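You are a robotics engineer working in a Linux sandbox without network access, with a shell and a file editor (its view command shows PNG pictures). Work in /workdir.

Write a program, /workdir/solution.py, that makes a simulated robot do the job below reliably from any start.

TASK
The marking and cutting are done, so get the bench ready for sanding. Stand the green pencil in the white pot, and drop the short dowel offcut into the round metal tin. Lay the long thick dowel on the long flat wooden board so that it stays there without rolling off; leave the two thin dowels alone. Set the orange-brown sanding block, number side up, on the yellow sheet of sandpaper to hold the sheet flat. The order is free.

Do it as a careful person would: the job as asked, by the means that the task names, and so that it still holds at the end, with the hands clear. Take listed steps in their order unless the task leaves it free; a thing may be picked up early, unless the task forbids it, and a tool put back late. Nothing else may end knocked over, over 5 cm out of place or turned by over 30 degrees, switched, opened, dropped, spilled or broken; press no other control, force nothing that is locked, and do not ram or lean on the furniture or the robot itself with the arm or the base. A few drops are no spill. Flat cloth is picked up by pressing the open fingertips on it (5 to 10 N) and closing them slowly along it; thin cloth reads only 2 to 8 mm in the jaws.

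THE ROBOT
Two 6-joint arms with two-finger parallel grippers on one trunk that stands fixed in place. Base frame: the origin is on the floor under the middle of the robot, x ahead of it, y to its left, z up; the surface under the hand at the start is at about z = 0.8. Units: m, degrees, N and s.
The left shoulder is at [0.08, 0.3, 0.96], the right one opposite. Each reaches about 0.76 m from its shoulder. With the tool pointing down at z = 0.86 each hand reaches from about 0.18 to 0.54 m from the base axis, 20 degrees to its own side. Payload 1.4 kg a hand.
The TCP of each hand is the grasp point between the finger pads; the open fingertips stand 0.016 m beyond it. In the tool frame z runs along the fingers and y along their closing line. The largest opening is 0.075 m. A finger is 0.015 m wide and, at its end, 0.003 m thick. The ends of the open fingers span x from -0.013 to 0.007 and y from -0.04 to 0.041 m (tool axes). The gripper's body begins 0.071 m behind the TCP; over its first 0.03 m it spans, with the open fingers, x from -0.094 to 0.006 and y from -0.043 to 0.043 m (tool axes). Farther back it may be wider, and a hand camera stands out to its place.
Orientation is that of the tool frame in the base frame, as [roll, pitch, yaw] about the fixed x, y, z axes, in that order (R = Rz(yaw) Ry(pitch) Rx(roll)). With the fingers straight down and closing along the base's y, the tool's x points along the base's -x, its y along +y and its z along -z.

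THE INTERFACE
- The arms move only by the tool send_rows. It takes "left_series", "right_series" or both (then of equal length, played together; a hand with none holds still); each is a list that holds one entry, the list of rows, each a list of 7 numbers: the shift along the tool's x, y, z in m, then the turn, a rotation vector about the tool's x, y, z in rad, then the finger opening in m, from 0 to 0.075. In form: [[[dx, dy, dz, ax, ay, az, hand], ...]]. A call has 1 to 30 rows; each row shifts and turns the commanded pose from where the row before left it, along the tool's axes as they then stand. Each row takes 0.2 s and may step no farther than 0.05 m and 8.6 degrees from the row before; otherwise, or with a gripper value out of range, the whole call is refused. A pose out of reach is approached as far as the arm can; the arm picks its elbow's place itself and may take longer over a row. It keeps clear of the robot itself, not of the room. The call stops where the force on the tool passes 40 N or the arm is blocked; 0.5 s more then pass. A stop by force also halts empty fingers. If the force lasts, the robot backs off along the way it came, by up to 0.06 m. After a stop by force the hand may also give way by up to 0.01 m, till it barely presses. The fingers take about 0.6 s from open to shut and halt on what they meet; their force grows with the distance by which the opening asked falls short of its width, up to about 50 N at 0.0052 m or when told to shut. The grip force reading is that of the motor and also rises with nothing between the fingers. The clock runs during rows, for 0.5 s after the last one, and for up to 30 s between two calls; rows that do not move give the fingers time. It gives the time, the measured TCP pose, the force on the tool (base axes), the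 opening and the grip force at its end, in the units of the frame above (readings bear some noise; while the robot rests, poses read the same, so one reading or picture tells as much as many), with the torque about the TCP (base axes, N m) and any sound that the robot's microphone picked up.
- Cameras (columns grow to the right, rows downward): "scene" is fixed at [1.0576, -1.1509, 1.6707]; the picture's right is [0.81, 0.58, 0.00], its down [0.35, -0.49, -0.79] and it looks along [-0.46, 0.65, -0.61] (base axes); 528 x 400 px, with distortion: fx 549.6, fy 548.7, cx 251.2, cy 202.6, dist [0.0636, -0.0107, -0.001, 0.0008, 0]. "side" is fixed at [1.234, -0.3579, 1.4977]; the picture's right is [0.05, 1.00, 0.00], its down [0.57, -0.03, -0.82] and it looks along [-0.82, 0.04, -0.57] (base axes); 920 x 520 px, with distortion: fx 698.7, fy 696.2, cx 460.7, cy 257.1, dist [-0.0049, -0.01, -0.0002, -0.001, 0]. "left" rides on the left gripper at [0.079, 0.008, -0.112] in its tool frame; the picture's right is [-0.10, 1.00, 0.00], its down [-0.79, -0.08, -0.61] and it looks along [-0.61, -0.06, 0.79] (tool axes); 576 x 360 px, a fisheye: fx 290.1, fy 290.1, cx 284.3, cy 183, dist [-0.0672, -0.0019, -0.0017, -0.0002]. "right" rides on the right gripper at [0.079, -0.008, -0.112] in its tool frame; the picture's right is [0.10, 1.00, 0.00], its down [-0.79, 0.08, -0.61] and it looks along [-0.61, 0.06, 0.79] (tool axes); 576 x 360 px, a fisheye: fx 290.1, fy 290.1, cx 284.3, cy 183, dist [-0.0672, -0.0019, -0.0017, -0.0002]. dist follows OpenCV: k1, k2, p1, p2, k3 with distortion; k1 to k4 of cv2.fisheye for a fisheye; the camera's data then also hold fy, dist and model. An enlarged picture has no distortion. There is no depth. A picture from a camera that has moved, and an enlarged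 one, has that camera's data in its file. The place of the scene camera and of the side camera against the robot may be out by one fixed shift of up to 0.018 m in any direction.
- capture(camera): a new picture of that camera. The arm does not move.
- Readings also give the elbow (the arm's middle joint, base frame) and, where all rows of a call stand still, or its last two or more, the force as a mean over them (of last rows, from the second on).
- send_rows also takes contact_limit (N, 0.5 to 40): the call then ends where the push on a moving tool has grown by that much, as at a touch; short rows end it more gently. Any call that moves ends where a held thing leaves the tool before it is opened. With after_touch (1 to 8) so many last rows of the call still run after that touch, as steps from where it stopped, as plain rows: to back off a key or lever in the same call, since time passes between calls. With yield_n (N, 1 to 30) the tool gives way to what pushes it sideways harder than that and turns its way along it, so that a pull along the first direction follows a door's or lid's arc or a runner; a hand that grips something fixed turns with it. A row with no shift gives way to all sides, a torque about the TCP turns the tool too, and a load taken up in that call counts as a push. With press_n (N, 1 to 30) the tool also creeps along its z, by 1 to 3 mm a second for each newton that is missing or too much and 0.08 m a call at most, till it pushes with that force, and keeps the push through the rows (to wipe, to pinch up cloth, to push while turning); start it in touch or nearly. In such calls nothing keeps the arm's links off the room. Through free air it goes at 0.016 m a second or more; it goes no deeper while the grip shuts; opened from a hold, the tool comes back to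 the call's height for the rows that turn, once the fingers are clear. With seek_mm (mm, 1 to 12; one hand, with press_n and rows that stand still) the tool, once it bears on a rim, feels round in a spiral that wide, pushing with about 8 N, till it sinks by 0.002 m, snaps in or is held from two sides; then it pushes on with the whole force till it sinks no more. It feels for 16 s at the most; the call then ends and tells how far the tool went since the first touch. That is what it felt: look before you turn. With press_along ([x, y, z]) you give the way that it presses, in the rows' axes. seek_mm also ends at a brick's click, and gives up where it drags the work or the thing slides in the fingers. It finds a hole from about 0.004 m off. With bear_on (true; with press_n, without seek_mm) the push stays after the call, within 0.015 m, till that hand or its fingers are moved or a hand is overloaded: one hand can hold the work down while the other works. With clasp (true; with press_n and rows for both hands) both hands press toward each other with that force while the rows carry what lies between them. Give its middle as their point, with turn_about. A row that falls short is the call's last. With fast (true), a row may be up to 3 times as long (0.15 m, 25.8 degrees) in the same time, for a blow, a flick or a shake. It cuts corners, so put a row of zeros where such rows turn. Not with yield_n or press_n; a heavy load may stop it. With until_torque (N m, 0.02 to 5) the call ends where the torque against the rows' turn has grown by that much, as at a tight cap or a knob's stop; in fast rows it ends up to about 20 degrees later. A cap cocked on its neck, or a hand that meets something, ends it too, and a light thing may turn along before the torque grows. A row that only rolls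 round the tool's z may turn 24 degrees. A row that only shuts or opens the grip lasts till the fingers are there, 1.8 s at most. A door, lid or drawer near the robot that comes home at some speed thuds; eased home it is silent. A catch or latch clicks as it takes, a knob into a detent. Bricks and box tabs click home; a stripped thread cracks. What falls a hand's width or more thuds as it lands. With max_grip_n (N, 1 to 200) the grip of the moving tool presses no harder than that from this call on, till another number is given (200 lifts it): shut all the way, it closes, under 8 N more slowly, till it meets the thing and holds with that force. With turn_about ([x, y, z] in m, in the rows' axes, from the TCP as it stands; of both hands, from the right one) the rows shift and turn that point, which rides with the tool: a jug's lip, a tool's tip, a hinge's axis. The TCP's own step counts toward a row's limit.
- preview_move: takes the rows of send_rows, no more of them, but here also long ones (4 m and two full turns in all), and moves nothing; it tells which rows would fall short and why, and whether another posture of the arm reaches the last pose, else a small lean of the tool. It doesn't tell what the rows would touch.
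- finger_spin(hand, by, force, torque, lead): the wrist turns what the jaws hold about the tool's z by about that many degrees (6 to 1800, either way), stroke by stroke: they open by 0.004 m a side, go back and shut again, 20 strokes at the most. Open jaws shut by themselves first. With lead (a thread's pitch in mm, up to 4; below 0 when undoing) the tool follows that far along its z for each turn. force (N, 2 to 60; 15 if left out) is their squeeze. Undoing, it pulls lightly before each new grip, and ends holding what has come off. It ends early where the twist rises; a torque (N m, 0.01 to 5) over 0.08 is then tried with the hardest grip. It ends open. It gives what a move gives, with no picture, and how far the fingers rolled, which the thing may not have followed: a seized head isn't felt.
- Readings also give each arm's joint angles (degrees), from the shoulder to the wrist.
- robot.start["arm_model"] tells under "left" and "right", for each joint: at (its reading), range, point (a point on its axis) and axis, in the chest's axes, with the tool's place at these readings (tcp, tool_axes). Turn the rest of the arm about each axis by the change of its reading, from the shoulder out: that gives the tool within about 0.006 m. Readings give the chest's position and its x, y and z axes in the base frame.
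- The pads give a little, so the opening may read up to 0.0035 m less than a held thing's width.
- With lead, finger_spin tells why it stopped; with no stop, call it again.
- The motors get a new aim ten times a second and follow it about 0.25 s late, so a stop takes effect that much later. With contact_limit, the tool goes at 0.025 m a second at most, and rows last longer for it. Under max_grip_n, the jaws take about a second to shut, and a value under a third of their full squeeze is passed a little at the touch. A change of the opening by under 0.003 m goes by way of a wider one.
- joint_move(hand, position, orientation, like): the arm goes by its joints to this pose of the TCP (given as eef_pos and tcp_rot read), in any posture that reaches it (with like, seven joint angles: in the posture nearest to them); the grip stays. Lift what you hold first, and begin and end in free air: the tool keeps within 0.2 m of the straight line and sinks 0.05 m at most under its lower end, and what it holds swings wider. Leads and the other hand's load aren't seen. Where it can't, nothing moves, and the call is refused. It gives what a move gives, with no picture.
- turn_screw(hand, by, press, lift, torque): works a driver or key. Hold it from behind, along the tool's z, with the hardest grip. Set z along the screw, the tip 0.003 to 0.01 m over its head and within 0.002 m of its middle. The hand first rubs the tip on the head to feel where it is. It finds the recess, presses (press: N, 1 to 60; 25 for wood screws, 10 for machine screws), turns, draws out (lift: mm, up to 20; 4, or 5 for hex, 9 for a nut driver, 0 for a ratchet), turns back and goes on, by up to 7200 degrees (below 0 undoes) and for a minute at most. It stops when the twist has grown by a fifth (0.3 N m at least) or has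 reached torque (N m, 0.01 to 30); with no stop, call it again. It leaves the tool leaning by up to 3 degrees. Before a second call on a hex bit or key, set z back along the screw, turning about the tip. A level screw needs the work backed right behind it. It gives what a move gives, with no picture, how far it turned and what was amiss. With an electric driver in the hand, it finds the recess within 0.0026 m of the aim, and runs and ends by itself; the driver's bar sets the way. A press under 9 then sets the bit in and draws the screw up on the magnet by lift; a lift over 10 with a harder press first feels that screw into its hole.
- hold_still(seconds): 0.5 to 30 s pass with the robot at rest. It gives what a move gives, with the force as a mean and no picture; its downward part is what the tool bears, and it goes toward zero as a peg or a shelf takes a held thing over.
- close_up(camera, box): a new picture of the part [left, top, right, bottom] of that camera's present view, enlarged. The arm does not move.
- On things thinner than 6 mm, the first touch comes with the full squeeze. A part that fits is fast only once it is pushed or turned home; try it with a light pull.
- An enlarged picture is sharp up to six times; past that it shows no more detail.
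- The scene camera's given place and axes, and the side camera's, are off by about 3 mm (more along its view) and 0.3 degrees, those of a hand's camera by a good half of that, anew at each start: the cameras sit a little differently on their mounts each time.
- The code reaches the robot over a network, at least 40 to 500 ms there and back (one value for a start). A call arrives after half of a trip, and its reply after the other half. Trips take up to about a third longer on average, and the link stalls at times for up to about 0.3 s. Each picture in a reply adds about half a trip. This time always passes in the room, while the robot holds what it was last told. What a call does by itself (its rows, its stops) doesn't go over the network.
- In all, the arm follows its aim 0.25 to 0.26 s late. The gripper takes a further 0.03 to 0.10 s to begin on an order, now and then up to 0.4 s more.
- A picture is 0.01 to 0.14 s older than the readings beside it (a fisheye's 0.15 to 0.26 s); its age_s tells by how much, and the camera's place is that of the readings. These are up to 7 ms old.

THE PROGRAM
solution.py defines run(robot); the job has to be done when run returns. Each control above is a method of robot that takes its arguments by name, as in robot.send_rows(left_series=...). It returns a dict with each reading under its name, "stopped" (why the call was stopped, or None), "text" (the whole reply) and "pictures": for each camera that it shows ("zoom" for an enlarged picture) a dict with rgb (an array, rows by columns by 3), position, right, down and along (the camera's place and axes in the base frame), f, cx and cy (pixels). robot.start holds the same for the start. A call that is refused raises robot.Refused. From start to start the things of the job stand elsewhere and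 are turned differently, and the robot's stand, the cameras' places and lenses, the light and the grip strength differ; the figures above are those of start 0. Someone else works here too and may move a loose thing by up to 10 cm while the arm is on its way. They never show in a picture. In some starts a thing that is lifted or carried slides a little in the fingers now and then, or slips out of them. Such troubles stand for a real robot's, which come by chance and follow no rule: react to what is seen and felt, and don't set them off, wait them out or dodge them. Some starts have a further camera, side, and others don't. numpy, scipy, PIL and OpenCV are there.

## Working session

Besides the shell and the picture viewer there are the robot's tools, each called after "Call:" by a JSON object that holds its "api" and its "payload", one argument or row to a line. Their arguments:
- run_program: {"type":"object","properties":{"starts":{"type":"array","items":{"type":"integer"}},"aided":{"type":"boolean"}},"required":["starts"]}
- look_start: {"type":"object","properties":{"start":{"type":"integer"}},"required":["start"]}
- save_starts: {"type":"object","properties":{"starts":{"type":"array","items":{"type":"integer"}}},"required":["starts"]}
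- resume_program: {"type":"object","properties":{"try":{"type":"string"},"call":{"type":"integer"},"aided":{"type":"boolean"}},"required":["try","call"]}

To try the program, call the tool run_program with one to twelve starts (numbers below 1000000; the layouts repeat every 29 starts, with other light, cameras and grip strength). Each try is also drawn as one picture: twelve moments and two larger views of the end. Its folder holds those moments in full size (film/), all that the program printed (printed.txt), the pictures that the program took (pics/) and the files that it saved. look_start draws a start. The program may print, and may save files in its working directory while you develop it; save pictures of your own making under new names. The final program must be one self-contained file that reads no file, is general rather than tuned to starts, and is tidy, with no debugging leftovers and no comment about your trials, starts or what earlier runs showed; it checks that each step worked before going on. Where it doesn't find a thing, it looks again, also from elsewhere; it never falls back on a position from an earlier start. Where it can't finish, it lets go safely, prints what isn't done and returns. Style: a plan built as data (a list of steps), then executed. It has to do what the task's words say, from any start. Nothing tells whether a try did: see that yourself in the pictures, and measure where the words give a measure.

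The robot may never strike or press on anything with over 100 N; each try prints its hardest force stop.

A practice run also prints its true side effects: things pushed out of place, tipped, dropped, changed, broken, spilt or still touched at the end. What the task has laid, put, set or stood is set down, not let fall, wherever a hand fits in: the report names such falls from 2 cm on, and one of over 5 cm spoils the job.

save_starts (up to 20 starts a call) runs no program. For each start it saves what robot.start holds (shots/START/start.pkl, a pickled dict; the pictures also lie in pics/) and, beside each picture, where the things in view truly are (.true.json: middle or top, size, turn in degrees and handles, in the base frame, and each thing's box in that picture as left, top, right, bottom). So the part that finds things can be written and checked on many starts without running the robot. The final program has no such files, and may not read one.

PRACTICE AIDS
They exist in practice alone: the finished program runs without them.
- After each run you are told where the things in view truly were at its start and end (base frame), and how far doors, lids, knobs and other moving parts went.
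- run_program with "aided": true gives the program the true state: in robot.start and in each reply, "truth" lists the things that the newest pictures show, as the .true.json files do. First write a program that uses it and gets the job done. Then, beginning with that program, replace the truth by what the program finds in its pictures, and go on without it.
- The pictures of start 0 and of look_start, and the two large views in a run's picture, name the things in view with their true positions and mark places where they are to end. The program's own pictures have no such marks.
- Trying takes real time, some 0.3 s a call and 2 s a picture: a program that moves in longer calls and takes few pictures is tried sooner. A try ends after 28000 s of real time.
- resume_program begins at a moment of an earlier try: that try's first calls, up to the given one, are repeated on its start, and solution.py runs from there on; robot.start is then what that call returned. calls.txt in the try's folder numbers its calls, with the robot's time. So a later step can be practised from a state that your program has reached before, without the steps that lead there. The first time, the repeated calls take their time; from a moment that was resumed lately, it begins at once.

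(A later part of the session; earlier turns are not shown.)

Call:
{"api": "run_program", "payload": {
  "starts": [0,1,3,4],
  "aided": true
}}

```text
start 0: the program ran to its end; ended at 314 s after 155 calls; force stops 0; side effects: none; picture: runs/006_start0/film.png
truly, at the start (base frame, m): pencil middle [0.525, -0.286, 0.804], turned -82.0 degrees; pen pot middle [0.561, -0.638, 0.85], turned -158.0 degrees; dowel end middle [0.548, -0.509, 0.815], turned -111.0 degrees; scrap tin middle [0.623, -0.327, 0.835], turned -22.0 degrees; thick four-spot dowel middle [0.45, -0.33, 0.816], turned 90.0 degrees; backer board top top [0.331, -0.332, 0.838], turned 93.0 degrees; coarse sanding block middle [0.553, 0.095, 0.816], turned 18.0 degrees; sandpaper sheet middle [0.57, -0.11, 0.8], its own corners [[0.649, -0.154, 0.8], [0.629, -0.041, 0.8], [0.491, -0.065, 0.8], [0.511, -0.179, 0.8]], 100% lying open; tape measure middle [0.34, 0.32, 0.833], turned 110.0 degrees; backer board middle [0.331, -0.332, 0.819], turned 93.0 degrees; sander switch middle [0.451, 0.507, 0.887], slid to 0.0 (shut 0.0, open 0.016); palm sander middle [0.415, 0.524, 0.867], turned 164.0 degrees; battery pack middle [0.339, 0.568, 0.885], turned 162.0 degrees; fine sanding block middle [0.7, 0.33, 0.816], turned 82.0 degrees; thin dowel middle [0.747, -0.24, 0.808], turned 90.0 degrees; thin dowel middle [0.786, -0.27, 0.808], turned 90.0 degrees
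truly, at the end (base frame, m): pencil middle [0.543, -0.642, 0.882], turned 10.0 degrees; pen pot middle [0.561, -0.638, 0.85], turned -158.0 degrees; dowel end middle [0.634, -0.335, 0.819], turned 128.0 degrees; scrap tin middle [0.623, -0.327, 0.835], turned -22.0 degrees; thick four-spot dowel middle [0.333, -0.332, 0.854], turned 93.0 degrees; backer board top top [0.331, -0.332, 0.838], turned 93.0 degrees; coarse sanding block middle [0.568, -0.111, 0.816], turned 10.0 degrees; sandpaper sheet middle [0.57, -0.11, 0.8], its own corners [[0.649, -0.154, 0.8], [0.629, -0.041, 0.8], [0.491, -0.065, 0.801], [0.511, -0.179, 0.8]], 100% lying open; tape measure middle [0.34, 0.32, 0.833], turned 110.0 degrees; backer board middle [0.331, -0.332, 0.819], turned 93.0 degrees; sander switch middle [0.451, 0.507, 0.887], slid to 0.0 (shut 0.0, open 0.016); battery pack middle [0.339, 0.568, 0.885], turned 162.0 degrees; palm sander middle [0.415, 0.524, 0.867], turned 164.0 degrees
truly, parts that move: sander switch slides from 0 (shut) to 16 (open) mm: 0 at the start, 0 to 0 on the way, 0 at the end; drill direction switch slides from -6 (shut) to 6 (open) mm: 6 at the start, 6 to 6 on the way, 6 at the end; drill speed switch slides from 0 (shut) to 14 (open) mm: 0 at the start, 0 to 0 on the way, 0 at the end; drill trigger slides from 0 (shut) to 10 (open) mm: -0 at the start, -0 to -0 on the way, -0 at the end; spare bar clamp release lever turns from 0 (shut) to 22 (open) degrees: -0 at the start, -0 to -0 on the way, -0 at the end

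start 1: the program ran to its end; ended at 319 s after 184 calls; force stops 0; side effects: none; picture: runs/006_start1/film.png
truly, at the start (base frame, m): pencil middle [0.52, -0.36, 0.804], turned 90.0 degrees; pen pot middle [0.648, -0.51, 0.85], turned -112.0 degrees; dowel end middle [0.67, -0.424, 0.815], turned 175.0 degrees; scrap tin middle [0.62, -0.252, 0.835], turned -135.0 degrees; thick four-spot dowel middle [0.45, -0.33, 0.816], turned 90.0 degrees; backer board top top [0.331, -0.332, 0.838], turned 93.0 degrees; coarse sanding block middle [0.551, 0.134, 0.816], turned 5.0 degrees; sandpaper sheet middle [0.57, -0.11, 0.8], its own corners [[0.649, -0.154, 0.8], [0.629, -0.041, 0.8], [0.491, -0.065, 0.8], [0.511, -0.179, 0.8]], 100% lying open; tape measure middle [0.34, 0.32, 0.833], turned 110.0 degrees; sander switch middle [0.451, 0.507, 0.887], slid to 0.0 (shut 0.0, open 0.016); palm sander middle [0.415, 0.524, 0.867], turned 164.0 degrees; battery pack middle [0.339, 0.568, 0.885], turned 162.0 degrees; cordless drill middle [0.399, -0.858, 0.936], turned -62.0 degrees; battery pack middle [0.398, -0.856, 0.823], turned -62.0 degrees; drill direction switch middle [0.401, -0.85, 0.962], slid to 0.006 (shut -0.006, open 0.006); fine sanding block middle [0.7, 0.33, 0.816], turned 82.0 degrees
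truly, at the end (base frame, m): pencil middle [0.663, -0.522, 0.883], turned -36.0 degrees; pen pot middle [0.648, -0.51, 0.85], turned -112.0 degrees; dowel end middle [0.594, -0.247, 0.819], turned -88.0 degrees; scrap tin middle [0.62, -0.252, 0.835], turned -135.0 degrees; thick four-spot dowel middle [0.332, -0.332, 0.854], turned 93.0 degrees; backer board top top [0.331, -0.332, 0.838], turned 93.0 degrees; coarse sanding block middle [0.569, -0.11, 0.816], turned -11.0 degrees; sandpaper sheet middle [0.567, -0.114, 0.8], its own corners [[0.646, -0.159, 0.8], [0.626, -0.046, 0.8], [0.488, -0.07, 0.8], [0.508, -0.183, 0.8]], 100% lying open; tape measure middle [0.34, 0.32, 0.833], turned 110.0 degrees; backer board middle [0.331, -0.332, 0.819], turned 93.0 degrees; sander switch middle [0.451, 0.507, 0.887], slid to 0.0 (shut 0.0, open 0.016); battery pack middle [0.339, 0.568, 0.885], turned 162.0 degrees; palm sander middle [0.415, 0.524, 0.867], turned 164.0 degrees
truly, parts that move: sander switch slides from 0 (shut) to 16 (open) mm: 0 at the start, 0 to 0 on the way, 0 at the end; drill direction switch slides from -6 (shut) to 6 (open) mm: 6 at the start, 6 to 6 on the way, 6 at the end; drill trigger slides from 0 (shut) to 10 (open) mm: -0 at the start, -0 to -0 on the way, -0 at the end; drill speed switch slides from 0 (shut) to 14 (open) mm: 0 at the start, 0 to 0 on the way, 0 at the end
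TROUBLE stand the pencil in the pot: there is no free way for the right hand

start 3: the program ran to its end; ended at 260 s after 145 calls; force stops 0; side effects: none; picture: runs/006_start3/film.png
truly, at the start (base frame, m): pencil middle [0.452, -0.45, 0.804], turned -78.0 degrees; pen pot middle [0.48, -0.685, 0.85], turned -99.0 degrees; dowel end middle [0.59, -0.559, 0.815], turned -86.0 degrees; scrap tin middle [0.547, -0.447, 0.835], turned 172.0 degrees; thick four-spot dowel middle [0.4, -0.43, 0.816], turned 90.0 degrees; backer board top top [0.281, -0.432, 0.838], turned 93.0 degrees; coarse sanding block middle [0.531, -0.033, 0.816], turned 36.0 degrees; sandpaper sheet middle [0.52, -0.21, 0.8], its own corners [[0.599, -0.254, 0.8], [0.579, -0.141, 0.8], [0.441, -0.165, 0.8], [0.461, -0.279, 0.8]], 100% lying open; sander switch middle [0.401, 0.407, 0.887], slid to 0.0 (shut 0.0, open 0.016); palm sander middle [0.365, 0.424, 0.867], turned 164.0 degrees; tape measure middle [0.29, 0.22, 0.833], turned 110.0 degrees; battery pack middle [0.289, 0.468, 0.885], turned 162.0 degrees; backer board middle [0.281, -0.432, 0.819], turned 93.0 degrees; fine sanding block middle [0.65, 0.23, 0.816], turned 82.0 degrees; cordless drill middle [0.349, -0.958, 0.936], turned -62.0 degrees; battery pack middle [0.348, -0.956, 0.823], turned -62.0 degrees
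truly, at the end (base frame, m): pencil middle [0.477, -0.681, 0.895], turned 80.0 degrees; pen pot middle [0.48, -0.685, 0.85], turned -99.0 degrees; dowel end middle [0.537, -0.428, 0.82], turned -148.0 degrees; scrap tin middle [0.547, -0.447, 0.835], turned 172.0 degrees; thick four-spot dowel middle [0.281, -0.43, 0.854], turned 93.0 degrees; backer board top top [0.281, -0.432, 0.838], turned 93.0 degrees; coarse sanding block middle [0.517, -0.211, 0.816], turned 10.0 degrees; sandpaper sheet middle [0.52, -0.21, 0.8], its own corners [[0.599, -0.255, 0.8], [0.579, -0.141, 0.8], [0.441, -0.166, 0.801], [0.461, -0.279, 0.8]], 100% lying open; sander switch middle [0.401, 0.407, 0.887], slid to 0.0 (shut 0.0, open 0.016); battery pack middle [0.289, 0.468, 0.885], turned 162.0 degrees; tape measure middle [0.29, 0.22, 0.833], turned 110.0 degrees; palm sander middle [0.365, 0.424, 0.867], turned 164.0 degrees; backer board middle [0.281, -0.432, 0.819], turned 93.0 degrees; fine sanding block middle [0.65, 0.23, 0.816], turned 82.0 degrees
truly, parts that move: sander switch slides from 0 (shut) to 16 (open) mm: 0 at the start, 0 to 0 on the way, 0 at the end; drill direction switch slides from -6 (shut) to 6 (open) mm: 6 at the start, 6 to 6 on the way, 6 at the end; drill speed switch slides from 0 (shut) to 14 (open) mm: 0 at the start, 0 to 0 on the way, 0 at the end; drill trigger slides from 0 (shut) to 10 (open) mm: -0 at the start, -0 to -0 on the way, -0 at the end

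start 4: the program ran to its end; ended at 289 s after 148 calls; force stops 0; side effects: none; picture: runs/006_start4/film.png
truly, at the start (base frame, m): pencil middle [0.466, -0.316, 0.804], turned -90.0 degrees; pen pot middle [0.539, -0.66, 0.85], turned 46.0 degrees; dowel end middle [0.525, -0.365, 0.815], turned 159.0 degrees; scrap tin middle [0.603, -0.263, 0.835], turned -56.0 degrees; thick four-spot dowel middle [0.4, -0.33, 0.816], turned 90.0 degrees; backer board top top [0.281, -0.332, 0.838], turned 93.0 degrees; coarse sanding block middle [0.473, 0.158, 0.816], turned 4.0 degrees; sandpaper sheet middle [0.52, -0.11, 0.8], its own corners [[0.599, -0.154, 0.8], [0.579, -0.041, 0.8], [0.441, -0.065, 0.8], [0.461, -0.179, 0.8]], 100% lying open; tape measure middle [0.29, 0.32, 0.833], turned 110.0 degrees; backer board middle [0.281, -0.332, 0.819], turned 93.0 degrees; sander switch middle [0.401, 0.507, 0.887], slid to 0.0 (shut 0.0, open 0.016); palm sander middle [0.365, 0.524, 0.867], turned 164.0 degrees; fine sanding block middle [0.65, 0.33, 0.816], turned 82.0 degrees; battery pack middle [0.289, 0.568, 0.885], turned 162.0 degrees; thin dowel middle [0.697, -0.24, 0.808], turned 90.0 degrees; thin dowel middle [0.736, -0.27, 0.808], turned 90.0 degrees
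truly, at the end (base frame, m): pencil middle [0.523, -0.651, 0.882], turned -32.0 degrees; pen pot middle [0.539, -0.66, 0.85], turned 46.0 degrees; dowel end middle [0.611, -0.275, 0.819], turned -136.0 degrees; scrap tin middle [0.603, -0.263, 0.835], turned -56.0 degrees; thick four-spot dowel middle [0.281, -0.333, 0.854], turned 93.0 degrees; backer board top top [0.281, -0.332, 0.838], turned 93.0 degrees; coarse sanding block middle [0.52, -0.108, 0.816], turned 11.0 degrees; sandpaper sheet middle [0.52, -0.11, 0.8], its own corners [[0.598, -0.157, 0.8], [0.581, -0.043, 0.8], [0.443, -0.063, 0.801], [0.459, -0.177, 0.8]], 100% lying open; tape measure middle [0.29, 0.32, 0.833], turned 110.0 degrees; backer board middle [0.281, -0.332, 0.819], turned 93.0 degrees; sander switch middle [0.401, 0.507, 0.887], slid to 0.0 (shut 0.0, open 0.016); palm sander middle [0.365, 0.524, 0.867], turned 164.0 degrees; battery pack middle [0.289, 0.568, 0.885], turned 162.0 degrees; fine sanding block middle [0.65, 0.33, 0.816], turned 82.0 degrees
truly, parts that move: sander switch slides from 0 (shut) to 16 (open) mm: 0 at the start, 0 to 0 on the way, 0 at the end; drill direction switch slides from -6 (shut) to 6 (open) mm: 6 at the start, 6 to 6 on the way, 6 at the end; drill speed switch slides from 0 (shut) to 14 (open) mm: 0 at the start, 0 to 0 on the way, 0 at the end; drill trigger slides from 0 (shut) to 10 (open) mm: -0 at the start, -0 to -0 on the way, -0 at the end; spare bar clamp release lever turns from 0 (shut) to 22 (open) degrees: -0 at the start, -0 to -0 on the way, -0 at the end; spare bar clamp trigger turns from 0 (shut) to 24 (open) degrees: -0 at the start, -0 to -0 on the way, -0 at the end
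```

```bash
cd /workdir && wc -l parts/*.py dev/*.py && cat parts/10_geometry.py parts/20_robot.py
```

```text
   133 parts/10_geometry.py
    81 parts/20_robot.py
   248 parts/30_vision.py
   258 parts/40_world.py
   236 parts/50_planning.py
   108 parts/60_rig.py
   130 parts/70_job.py
    49 dev/cam0.py
    34 dev/col0.py
   112 dev/core0.py
    65 dev/debug.py
    20 dev/err0.py
    29 dev/err1.py
    30 dev/err2.py
    30 dev/err3.py
    32 dev/exhead.py
     9 dev/fr0.py
    27 dev/fr1.py
    45 dev/kin.py
    18 dev/kin0.py
    48 dev/lib.py
    20 dev/mont.py
    39 dev/pnp.py
    27 dev/reach.py
    10 dev/t_find.py
    16 dev/t_log.py
    21 dev/t_plan.py
    29 dev/tab.py
     6 dev/vv.py
  1910 total
import itertools

import cv2
import numpy as np
from scipy.spatial import ConvexHull
from scipy.spatial.transform import Rotation

BENCH_Z = 0.8
UP = np.array([0.0, 0.0, 1.0])


# ---------------------------------------------------------------- geometry

def unit(v):
    return v / (np.linalg.norm(v, axis=-1, keepdims=True) + 1e-12)


def turn(rotvec):
    return Rotation.from_rotvec(rotvec).as_matrix()


def rotvec(matrix):
    return Rotation.from_matrix(matrix).as_rotvec()


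def heading(v):
    return np.degrees(np.arctan2(v[1], v[0]))


def toward(degrees):
    return np.array([np.cos(np.radians(degrees)), np.sin(np.radians(degrees)), 0.0])


class Pose:
    """A rigid placement, or a batch of them: position p and rotation R."""

    def __init__(self, p=(0, 0, 0), R=None):
        self.p = np.array(p, float)
        self.R = np.eye(3) if R is None else np.array(R, float)

    def __matmul__(self, other):
        return Pose((self.R @ other.p[..., None])[..., 0] + self.p, self.R @ other.R)

    def __getitem__(self, index):
        return Pose(self.p[index], self.R[index])

    def inverse(self):
        back = self.R.swapaxes(-1, -2)
        return Pose(-(back @ self.p[..., None])[..., 0], back)

    def out(self, points):
        return points @ self.R.swapaxes(-1, -2) + (self.p if self.p.ndim == 1 else self.p[:, None])

    def into(self, points):
        return (points - self.p) @ self.R

    def shifted(self, shift):
        return Pose(self.p + shift, self.R)

    def nudged(self, delta):
        """Shifted by delta[:3] and turned about its own origin by delta[3:], in the outer axes."""
        return Pose(self.p + delta[..., :3], turn(delta[..., 3:]) @ self.R)

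    def minus(self, other):
        """The nudge that takes the other pose to this one."""
        return np.r_[self.p - other.p, rotvec(self.R @ other.R.T)]


def flat_pose(x, y, z, yaw=0.0):
    return Pose((x, y, z), turn(UP * np.radians(yaw)))


class Solid:
    """A convex body: its face planes, and short pieces of its edges for outlines."""

    def __init__(self, corners, spacing=0.006):
        corners = np.array(corners, float)
        hull = ConvexHull(corners)
        self.corners = corners[hull.vertices]
        self.middle = self.corners.mean(0)
        self.radius = np.linalg.norm(self.corners - self.middle, axis=1).max()
        self.planes = np.unique(hull.equations.round(6), axis=0)
        normals, pieces = hull.equations[:, :3], []
        for face, (triangle, neighbours) in enumerate(zip(hull.simplices, hull.neighbors)):
            for k, other in enumerate(neighbours):
                if other > face and normals[face] @ normals[other] < 0.9999:
                    a, b = corners[np.delete(triangle, k)]
                    n = int(np.ceil(np.linalg.norm(b - a) / spacing))
                    pieces += [(a + (b - a) * (i + 0.5) / n, (b - a) / n, normals[face], normals[other])
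                               for i in range(n)]
        self.middles, self.spans, self.left, self.right = np.moveaxis(np.array(pieces), 1, 0)

    def gap(self, points):
        """A lower bound of each point's distance to the body, negative inside."""
        return (points @ self.planes[:, :3].T + self.planes[:, 3]).max(-1)

    def crossing(self, eye, points, margin):
        """Where the lines from the eye (0) through the points (1) enter the body; inf if they miss."""
        rays, entry = points - eye, np.full(len(points), np.inf)
        miss = np.linalg.norm(np.cross(unit(rays), self.middle - eye), axis=1)
        near = miss < self.radius + 2 * margin
        height = self.planes[:, :3] @ eye + self.planes[:, 3] - margin
        slope = self.planes[:, :3] @ rays[near].T
        at = -height[:, None] / np.where(abs(slope) < 1e-9, 1e-9, slope)
        enter = np.where(slope < 0, at, -np.inf).max(0)
        leave = np.where(slope >= 0, at, np.inf).min(0)
        entry[near] = np.where((enter < leave) & (leave > 0), enter, np.inf)
        return entry


def box(low, high):
    return np.array(list(itertools.product(*zip(low, high))), float)


def slab(length, width, height, chamfer=0.0):
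    half = np.array([length, width, height]) / 2
    return np.vstack([box(-h, h) for h in half - chamfer * (1 - np.eye(3))])


def lathe(profile, axis, sides=24):
    """Corners of a round body from (place along the axis, radius) pairs."""
    a = np.linspace(0, 2 * np.pi, sides, endpoint=False)
    rings = [np.c_[np.full(sides, s), r * np.cos(a), r * np.sin(a)] for s, r in profile]
    return np.roll(np.vstack(rings), axis, axis=1)


def rod(length, radius, sides=24):
    return lathe([(-length / 2, radius), (length / 2, radius)], 0, sides)


def can(height, radius, sides=24):
    return lathe([(-height / 2, radius), (height / 2, radius)], 2, sides)


# ---------------------------------------------------------------- the robot's build

HANDS = ("right", "left")
SHOULDER = {"left": np.array([0.06, 0.3, 0.96]), "right": np.array([0.06, -0.3, 0.96])}
# An arm's zero posture has the upper arm upright and the forearm and tool level; places are from the shoulder.
JOINT_POINTS = np.array([[0, 0, 0], [0.02, 0, 0], [0.02, 0, 0.264], [0.265, 0, 0.324],
                         [0.339, 0, 0.324], [0.339, 0, 0.324]])
JOINT_AXES = np.eye(3)[[2, 1, 1, 1, 2, 0]]
JOINT_LOW = np.radians([-100, -60, -68, -88, -80, -118])
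JOINT_HIGH = np.radians([100, 110, 85, 88, 80, 118])
TOOL_AT_ZERO = Pose((0.5053, 0, 0.28), [[0, 0, 1], [0, 1, 0], [-1, 0, 0]])
OPEN = 0.075
TIP = 0.016


def link_poses(joints):
    """How each of the six links has moved from the zero posture."""
    moved, out = Pose(), []
    for k, (point, axis) in enumerate(zip(JOINT_POINTS, JOINT_AXES)):
        R = turn(joints[..., k, None] * axis)
        moved = moved @ Pose(point - R @ point, R)
        out.append(moved)
    return out


def joints_for(tool):
    """Joint angles for tool poses given from the shoulder; out of reach, the elbow comes out straight."""
    wrist = tool.p - tool.R @ (TOOL_AT_ZERO.R.T @ (TOOL_AT_ZERO.p - JOINT_POINTS[5]))
    swing = np.arctan2(wrist[..., 1], wrist[..., 0])
    R = turn(-swing[..., None] * UP) @ tool.R
    pitch = np.arctan2(-R[..., 2, 2], R[..., 0, 2])
    R = turn(-pitch[..., None] * JOINT_AXES[1]) @ R
    link = JOINT_POINTS[4, 0] - JOINT_POINTS[3, 0]
    ahead = np.hypot(wrist[..., 0], wrist[..., 1]) - JOINT_POINTS[1, 0] - link * np.cos(pitch)
    above = wrist[..., 2] + link * np.sin(pitch)
    forearm = JOINT_POINTS[3] - JOINT_POINTS[2]
    a, b = JOINT_POINTS[2, 2], np.linalg.norm(forearm)
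    bend = np.arccos(np.clip((ahead ** 2 + above ** 2 - a * a - b * b) / (2 * a * b), -1, 1))
    lean = np.arctan2(ahead, above) - np.arctan2(b * np.sin(bend), a + b * np.cos(bend))
    elbow = bend - np.arctan2(forearm[0], forearm[2])
    return np.stack([swing, lean, elbow, pitch - lean - elbow, np.arcsin(np.clip(R[..., 1, 2], -1, 1)),
                     np.arctan2(R[..., 2, 1], -R[..., 2, 0])], -1)


def joint_room(joints):
    """Degrees left to the nearest joint limit."""
    return np.degrees(np.minimum(joints - JOINT_LOW, JOINT_HIGH - joints).min(-1))


def tool_axes(yaw, tilt):
    """Fingers down, then leaning by tilt toward the heading yaw, with a level closing line."""
    angles = np.stack(np.broadcast_arrays(yaw, -np.asarray(tilt, float)), -1)
    return Rotation.from_euler("ZY", angles, degrees=True).as_matrix() @ np.diag([-1.0, 1.0, -1.0])


def bar(a, b, radius):
    a, b = np.array(a, float), np.array(b, float)
    along = Rotation.align_vectors([b - a], [[1, 0, 0]])[0].as_matrix()
    return Pose((a + b) / 2, along).out(rod(np.linalg.norm(b - a), radius, 8))


def finger_part(sections, side):
    """Corners from (z, back edge, thickness) sections; the inner face is at y = 0."""
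    return [(x, side * y, z) for z, back, thick in sections for x in (back, 0.007) for y in (0, thick)]


FINGER_SECTIONS = ([(TIP, -0.008, 0.003), (0.008, -0.013, 0.005), (-0.05, -0.045, 0.021)],
                   [(-0.05, -0.045, 0.021), (-0.066, -0.094, 0.023), (-0.08, -0.094, 0.023)])
FINGERS = [(side, Solid(finger_part(sections, side), 0.007)) for side in (-1, 1) for sections in FINGER_SECTIONS]
PALM = [Solid(box((-0.094, -0.044, -0.101), (0.006, 0.044, -0.071)), 0.015),
        Solid(bar((-0.044, 0, -0.1), (-0.044, 0, -0.2), 0.032), 0.02)]
CAMERA_PARTS = [Solid(Pose((0.086, 0, -0.121), turn([0, -0.66, 0])).out(slab(0.024, 0.042, 0.024)), 0.012),
                Solid(bar((-0.02, 0, -0.13), (0.08, 0, -0.122), 0.013), 0.015)]
ARM_LINKS = [(0, Solid(bar((0, 0, -0.07), (0, 0, 0.04), 0.05), 0.04)),
             (1, Solid(bar((0.02, 0, -0.03), (0.02, 0, 0.3), 0.05), 0.04)),
             (2, Solid(bar((0.0, 0, 0.3), (0.29, 0, 0.324), 0.05), 0.04)),
             (3, Solid(box((0.235, -0.036, 0.29), (0.372, 0.036, 0.422)), 0.03))]
TRUNK = [Solid(box((-0.12, -0.43, 0.8), (0.15, 0.43, 0.895)), 1.0),
         Solid(bar((0, 0, 0.89), (0, 0, 1.8), 0.035), 1.0)]
```

```bash
cd /workdir && cat parts/30_vision.py
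```

```text
# ---------------------------------------------------------------- the things and how they look

class Kind:
    """A thing's body, the part of it that shows a clear outline, and its colour class."""

    def __init__(self, corners, tone, yaws=(0.0,), shown=None, spacing=0.006, opening=OPEN):
        self.body = Solid(corners, spacing)
        self.shown = self.body if shown is None else Solid(shown, spacing)
        self.tone, self.yaws = tone, np.array(yaws, float)
        self.size = np.ptp(self.body.corners, axis=0)
        self.rest = BENCH_Z + self.size[2] / 2
        middle, half = self.shown.corners.mean(0), np.ptp(self.shown.corners, axis=0) / 2
        self.core = middle + np.random.default_rng(0).uniform(-0.6, 0.6, (12, 3)) * half
        self.inset = min(0.006, half[1])
        self.long = self.size[0] > 0.5
        self.width, self.opening = self.size[1], opening
        self.dots = np.vstack([self.body.corners, self.body.middles[::1 + len(self.body.middles) // 150]])


ANY_YAW = np.arange(0, 180, 5)
LENGTHWISE = np.arange(60, 120, 1.0)
KINDS = {
    "board": Kind(slab(0.66, 0.089, 0.038, 0.002), "pale", LENGTHWISE, spacing=0.012),
    "dowel": Kind(rod(0.762, 0.016), "pale", LENGTHWISE, spacing=0.012, opening=0.048),
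    "thin dowel": Kind(rod(0.914, 0.008, 12), "pale", LENGTHWISE, spacing=0.02),
    "other thin dowel": Kind(rod(0.914, 0.008, 12), "pale", LENGTHWISE, spacing=0.02),
    "pot": Kind(can(0.1, 0.039), "white"),
    "tin": Kind(can(0.07, 0.05), "metal", shown=can(0.002, 0.05, 32) + UP * 0.034),
    "block": Kind(slab(0.12, 0.064, 0.032, 0.003), "cork", ANY_YAW),
    "sheet": Kind(slab(0.14, 0.115, 0.0005), "yellow", ANY_YAW),
    "pencil": Kind(rod(0.172, 0.004, 12), "green", ANY_YAW, shown=rod(0.133, 0.0038, 12), opening=0.024),
    "grey block": Kind(slab(0.12, 0.064, 0.032, 0.003), "white", ANY_YAW),
    "offcut": Kind(can(0.03, 0.0155), "pale", opening=0.052),
}
# Weights on (log R, log G, log B) under which a thing of each colour class stands out from the bench by about 1.
EDGE_WEIGHTS = {"pale": [(0, 0.5, 1.0)], "white": [(0, 0.5, 1.0), (-2, 0, 2)], "metal": [(-2.5, 0, 2.5), (0, 0.7, 0.7)],
                "cork": [(4, 0, -2.5), (2.5, -3, 0), (4, 0, -4)], "yellow": [(1, 2, -2.4)], "green": [(-2, 2, 0)]}


def ramp(value, low, high):
    return np.clip((value - low) / (high - low), 0, 1)


def tones_of(shade):
    """How much each pixel belongs to each colour class, from its log colour relative to the bench."""
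    light, green, blue = shade[..., 1], shade[..., 1] - shade[..., 0], shade[..., 2] - shade[..., 1]
    neutral = ramp(green + blue, 0.18, 0.32)
    yellow = ramp(-blue, 0.17, 0.25) * ramp(light, 0.0, 0.2) * ramp(-green, -0.25, -0.15)
    return {"pale": ramp(light + blue, 0.22, 0.45),
            "white": neutral * ramp(light, -0.3, 0.1),
            "metal": neutral * ramp(-light, -0.7, -0.2),
            "yellow": yellow,
            "cork": ramp(0.4 * np.maximum(light, 0) - green - blue, 0.11, 0.2) * (1 - yellow),
            "green": ramp(green - 0.85 * np.maximum(blue, 0), 0.1, 0.25)}


def sample(image, pixels):
    """Interpolated values of an image at pixel places of any shape."""
    flat = pixels.reshape(-1, 2).astype(np.float32)
    count = len(flat)
    flat = np.vstack([flat, np.zeros((1000 - count % 1000, 2), np.float32)])
    values = cv2.remap(image, flat.reshape(-1, 1000, 2), None, cv2.INTER_LINEAR, borderMode=cv2.BORDER_REPLICATE)
    return values.reshape(len(flat), -1)[:count].reshape(pixels.shape[:-1] + image.shape[2:])


class View:
    """One picture, with its lens and the pose (x right, y down, z along) that it was taken from."""

    def __init__(self, camera, picture):
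        self.camera = camera
        self.rgb = np.asarray(picture["rgb"])
        self.focal = np.array([picture["f"], picture.get("fy", picture["f"])])
        self.centre = np.array([picture["cx"], picture["cy"]])
        self.dist = np.array(picture.get("dist", np.zeros(5)), float)
        self.fisheye = picture.get("model") == "fisheye"
        axes = np.array([picture["right"], picture["down"], picture["along"]]).T
        self.told = self.pose = Pose(picture["position"], Rotation.from_matrix(axes).as_matrix())
        self.shade = np.log(cv2.GaussianBlur(self.rgb.astype(np.float32), (0, 0), 0.6) + 8)
        self.tones, self.robot_parts, self.masks = {}, [], {}

    def project(self, points):
        """Pixel places of points, and whether each is inside the picture."""
        local = self.pose.into(points)
        across, depth, d = local[..., :2], local[..., 2:], self.dist
        if self.fisheye:
            radius = np.linalg.norm(across, axis=-1, keepdims=True) + 1e-9
            angle = np.arctan2(radius, depth)
            seen, s = angle < 1.07, np.minimum(angle, 1.4) ** 2
            plane = across / radius * angle * (1 + s * (d[0] + s * (d[1] + s * (d[2] + s * d[3]))))
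        else:
            plane = across / np.maximum(depth, 0.01)
            s = (plane ** 2).sum(-1, keepdims=True)
            seen = (depth > 0.01) & (s < 1.5)
            plane = plane * (1 + s * (d[0] + s * (d[1] + s * d[4])) + 2 * plane @ d[[3, 2], None]) + s * d[[3, 2]]
        pixels = plane * self.focal + self.centre
        inside = (pixels > 2) & (pixels < np.array(self.rgb.shape[1::-1]) - 3)
        return pixels, seen[..., 0] & inside.all(-1)

    def pixel_slopes(self, points):
        """d pixel / d point, as (n, 2, 3)."""
        pixels = self.project(points + 1e-5 * np.eye(4, 3)[:, None])[0]
        return np.moveaxis(pixels[:3] - pixels[3], 0, -1) / 1e-5

    def hidden(self, points, placed, margin=0.002, depth=1.0):
        """Whether the line of sight to each point meets one of the placed solids before that relative depth."""
        hidden = np.zeros(len(points), bool)
        for solid, pose in placed:
            hidden |= solid.crossing(pose.into(self.pose.p), pose.into(points), margin) < depth
        return hidden

    def covered(self, key, placed):
        """A mask of the pixels in which the placed solids appear; it is kept under the key."""
        if key not in self.masks:
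            height, width = self.rgb.shape[:2]
            step = max(3, width // 200)
            grid = np.stack(np.meshgrid(np.arange(0, width, step), np.arange(0, height, step)), -1) + (step - 1) / 2
            lens = np.array([[self.focal[0], 0, self.centre[0]], [0, self.focal[1], self.centre[1]], [0, 0, 1]])
            undistort = cv2.fisheye.undistortPoints if self.fisheye else cv2.undistortPoints
            plane = undistort(grid.reshape(-1, 1, 2), lens, self.dist)[:, 0]
            rays = self.pose.out(unit(np.c_[plane, np.ones(len(plane))]))
            mask = self.hidden(rays, placed, 0.002, 3.0).reshape(grid.shape[:2])
            self.masks[key] = mask.repeat(step, 0).repeat(step, 1)[:height, :width]
        return self.masks[key]

    def bench_shade(self):
        """The bench's own log colour: the middle value of the brown pixels on the work area."""
        grid = np.stack(np.meshgrid(np.arange(0.35, 0.8, 0.01), np.arange(-0.7, 0.3, 0.01), BENCH_Z), -1)
        pixels, seen = self.project(grid.reshape(-1, 3))
        shades = sample(self.shade, pixels[seen])
        return np.median(shades[shades[:, 0] - shades[:, 2] > 0.25], axis=0)


def silhouette(solid, pose, eye, skip_near_end=False):
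    """The edge pieces on a solid's outline: their middles, their spans and the outward directions."""
    to_eye = pose.into(eye) - solid.middles
    left_seen = (solid.left * to_eye).sum(1) > 0
    on_outline = left_seen != ((solid.right * to_eye).sum(1) > 0)
    if skip_near_end:  # end grain is as dark as the bench
        on_outline &= abs(np.where(left_seen, solid.left[:, 0], solid.right[:, 0])) < 0.5
    outward = unit(np.cross(solid.spans[on_outline], to_eye[on_outline]))
    outward *= np.sign((outward * (solid.left + solid.right)[on_outline]).sum(1))[:, None]
    return pose.out(solid.middles[on_outline]), solid.spans[on_outline] @ pose.R.T, outward @ pose.R.T


class Outline:
    """The pieces of a thing's outline that a view should show, in pixels."""

    def __init__(self, view, kind, pose, in_front=(), alike=()):
        points, spans, outward = silhouette(kind.shown, pose, view.pose.p, kind.long)
        pixels, seen = view.project(points)
        seen[seen] = ~(view.hidden(points[seen], in_front) | view.hidden(points[seen], alike, depth=np.inf))
        lengths = np.linalg.norm(spans, axis=1)
        self.share = lengths[seen].sum() / max(lengths.sum(), 1e-9)
        self.view, self.tone = view, kind.tone
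        self.points, self.pixels = points[seen], pixels[seen]
        self.slopes = view.pixel_slopes(self.points)
        along = np.einsum("nij,nj->ni", self.slopes, spans[seen])
        self.normals = unit(along[:, ::-1] * [1, -1])
        self.normals *= np.sign(np.einsum("ni,nij,nj->n", self.normals, self.slopes, outward[seen]))[:, None]
        # Offsets are counted in pixels, or in steps of 0.6 mm where the picture is finer than the shapes are known.
        self.grain = np.maximum(1, 0.0006 * np.linalg.norm(self.slopes[:, 0], axis=1))[:, None]
        self.weights = np.minimum(np.linalg.norm(along, axis=1) / 10 / self.grain[:, 0], 1)

    def motion(self, origin):
        """d pixel / d nudge of the pieces about an origin, as (n, 2, 6)."""
        return np.concatenate([self.slopes, np.cross((self.points - origin)[:, None], self.slopes)], -1)

    def edges(self, reach):
        """For each piece, the offset of the likeliest edge near it, and how clear that edge is."""
        steps = np.arange(-reach - 1.5, reach + 1.6, 0.5)
        probes = self.pixels[:, None] + steps[:, None] * (self.normals * self.grain)[:, None]
        profile = sample(self.view.shade, probes)
        drop = ((profile[:, :-4] - profile[:, 4:]) @ np.array(EDGE_WEIGHTS[self.tone]).T).max(-1)
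        before, here, after, steps = drop[:, :-2], drop[:, 1:-1], drop[:, 2:], steps[3:-3]
        strength = np.where((here >= before) & (here >= after), here, 0)
        pick = np.arange(len(drop)), (np.minimum(strength, 0.6) * np.exp(-(steps / reach) ** 2)).argmax(1)
        bend = np.minimum(before - 2 * here + after, -1e-6)[pick]
        offsets = steps[pick[1]] + np.clip(0.25 * (before - after)[pick] / bend, -0.5, 0.5)
        return offsets, ramp(strength[pick], 0.1, 0.25)

    def support(self):
        """The part of the outline that has an edge right under it."""
        offsets, clear = self.edges(3)
        return (self.weights * clear * ramp(-abs(offsets), -2.0, -1.2)).sum() / (self.weights.sum() + 1e-9)


def match_scores(view, kind, tone_map, pose, shifts, count=200):
    """How well the thing's colour fills its outline and ends there, for shifted copies of a pose; NaN is hidden."""
    points, spans, outward = silhouette(kind.shown, pose, view.pose.p, kind.long)
    lengths = np.linalg.norm(spans, axis=1)
    pick = np.searchsorted(np.cumsum(lengths), (np.arange(count) + 0.5) / count * lengths.sum())
    probes = np.vstack([points[pick] - kind.inset * outward[pick], points[pick] + 0.007 * outward[pick],
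                        pose.out(kind.core)])
    pixels, seen = view.project(probes + shifts[:, None])
    inside, outside, core = np.split(np.where(seen, sample(tone_map, pixels), np.nan), [count, 2 * count], axis=1)
    filled = (np.nansum(core, 1) + 0.5) / (np.isfinite(core).sum(1) + 1)
    return np.nansum(1.3 * inside - 0.3 - np.nan_to_num(outside, nan=0.4), 1) / count * np.sqrt(filled)


def search(view, kind, tone_map, low, high, height):
    """The best-matching level poses with their middles in a region, as (score, pose), best first."""
    step = max(0.006, kind.size[0] / 70)
    xs, ys = (np.arange(a, b, step) for a, b in zip(low, high))
    places = np.stack(np.meshgrid(xs, ys, height), -1).reshape(-1, 3)
    pixels, seen = view.project(places + kind.core.mean(0))
    spread = max(1, int(0.02 * view.focal[0] / np.linalg.norm(places.mean(0) - view.pose.p)))
    likely = cv2.dilate(np.nan_to_num(tone_map), np.ones((spread, spread)))
    places = places[seen & (sample(likely, pixels) > 0.6)]
    if not len(places):
        return []
    middle = places.mean(0)
    scores = np.array([match_scores(view, kind, tone_map, flat_pose(*middle, yaw), places - middle, 32)
                       for yaw in kind.yaws])
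    yaws, scores, found = kind.yaws[scores.argmax(0)], scores.max(0), []
    for _ in range(4):
        k = scores.argmax()
        if scores[k] < 0.1:
            break
        found.append(polish(view, kind, tone_map, flat_pose(*places[k], yaws[k])))
        scores[np.linalg.norm(places - places[k], axis=1) < 0.03] = 0
    return sorted(found, key=lambda entry: -entry[0])


def polish(view, kind, tone_map, pose):
    """The best match close to a pose, as (score, pose)."""
    yaw_step = np.radians(np.ptp(kind.yaws[:2]))
    for step in (0.004, 0.002, 0.001):
        grid = np.stack(np.meshgrid(np.arange(-3, 4) * max(1, kind.size[0] / 0.2), np.arange(-3, 4), 0), -1)
        shifts = step * grid.reshape(-1, 3) @ pose.R.T
        turned = [pose.nudged(np.r_[0, 0, 0, UP * k * yaw_step * step / 0.008]) for k in (0, -1, 1)]
        scores = np.array([match_scores(view, kind, tone_map, option, shifts) for option in turned])
        k, j = np.unravel_index((scores - 0.02 * np.linalg.norm(shifts, axis=1)).argmax(), scores.shape)
        pose = turned[k].shifted(shifts[j])
    return scores[k, j], pose



def slide_search(view, kind, tone_map, pose, tool):
    """The best match among the poses that a held thing can slide or swivel to between the pads."""
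    shifts = np.stack(np.meshgrid(np.arange(-0.03, 0.031, 0.003), 0, np.arange(-0.006, 0.013, 0.003)), -1)
    shifts = shifts.reshape(-1, 3) @ tool.R.T
    angles = np.linspace(-1, 1, 31) * min(0.6, 0.1 / kind.size[0])
    swivelled = [tool @ Pose(R=turn([0, angle, 0])) @ tool.inverse() @ pose for angle in angles]
    scores = np.array([match_scores(view, kind, tone_map, option, shifts, 60) for option in swivelled])
    scores -= 3 * np.linalg.norm(shifts, axis=1) + 0.2 * abs(angles)[:, None]
    k, j = np.unravel_index(scores.argmax(), scores.shape)
    return swivelled[k].shifted(shifts[j])
```

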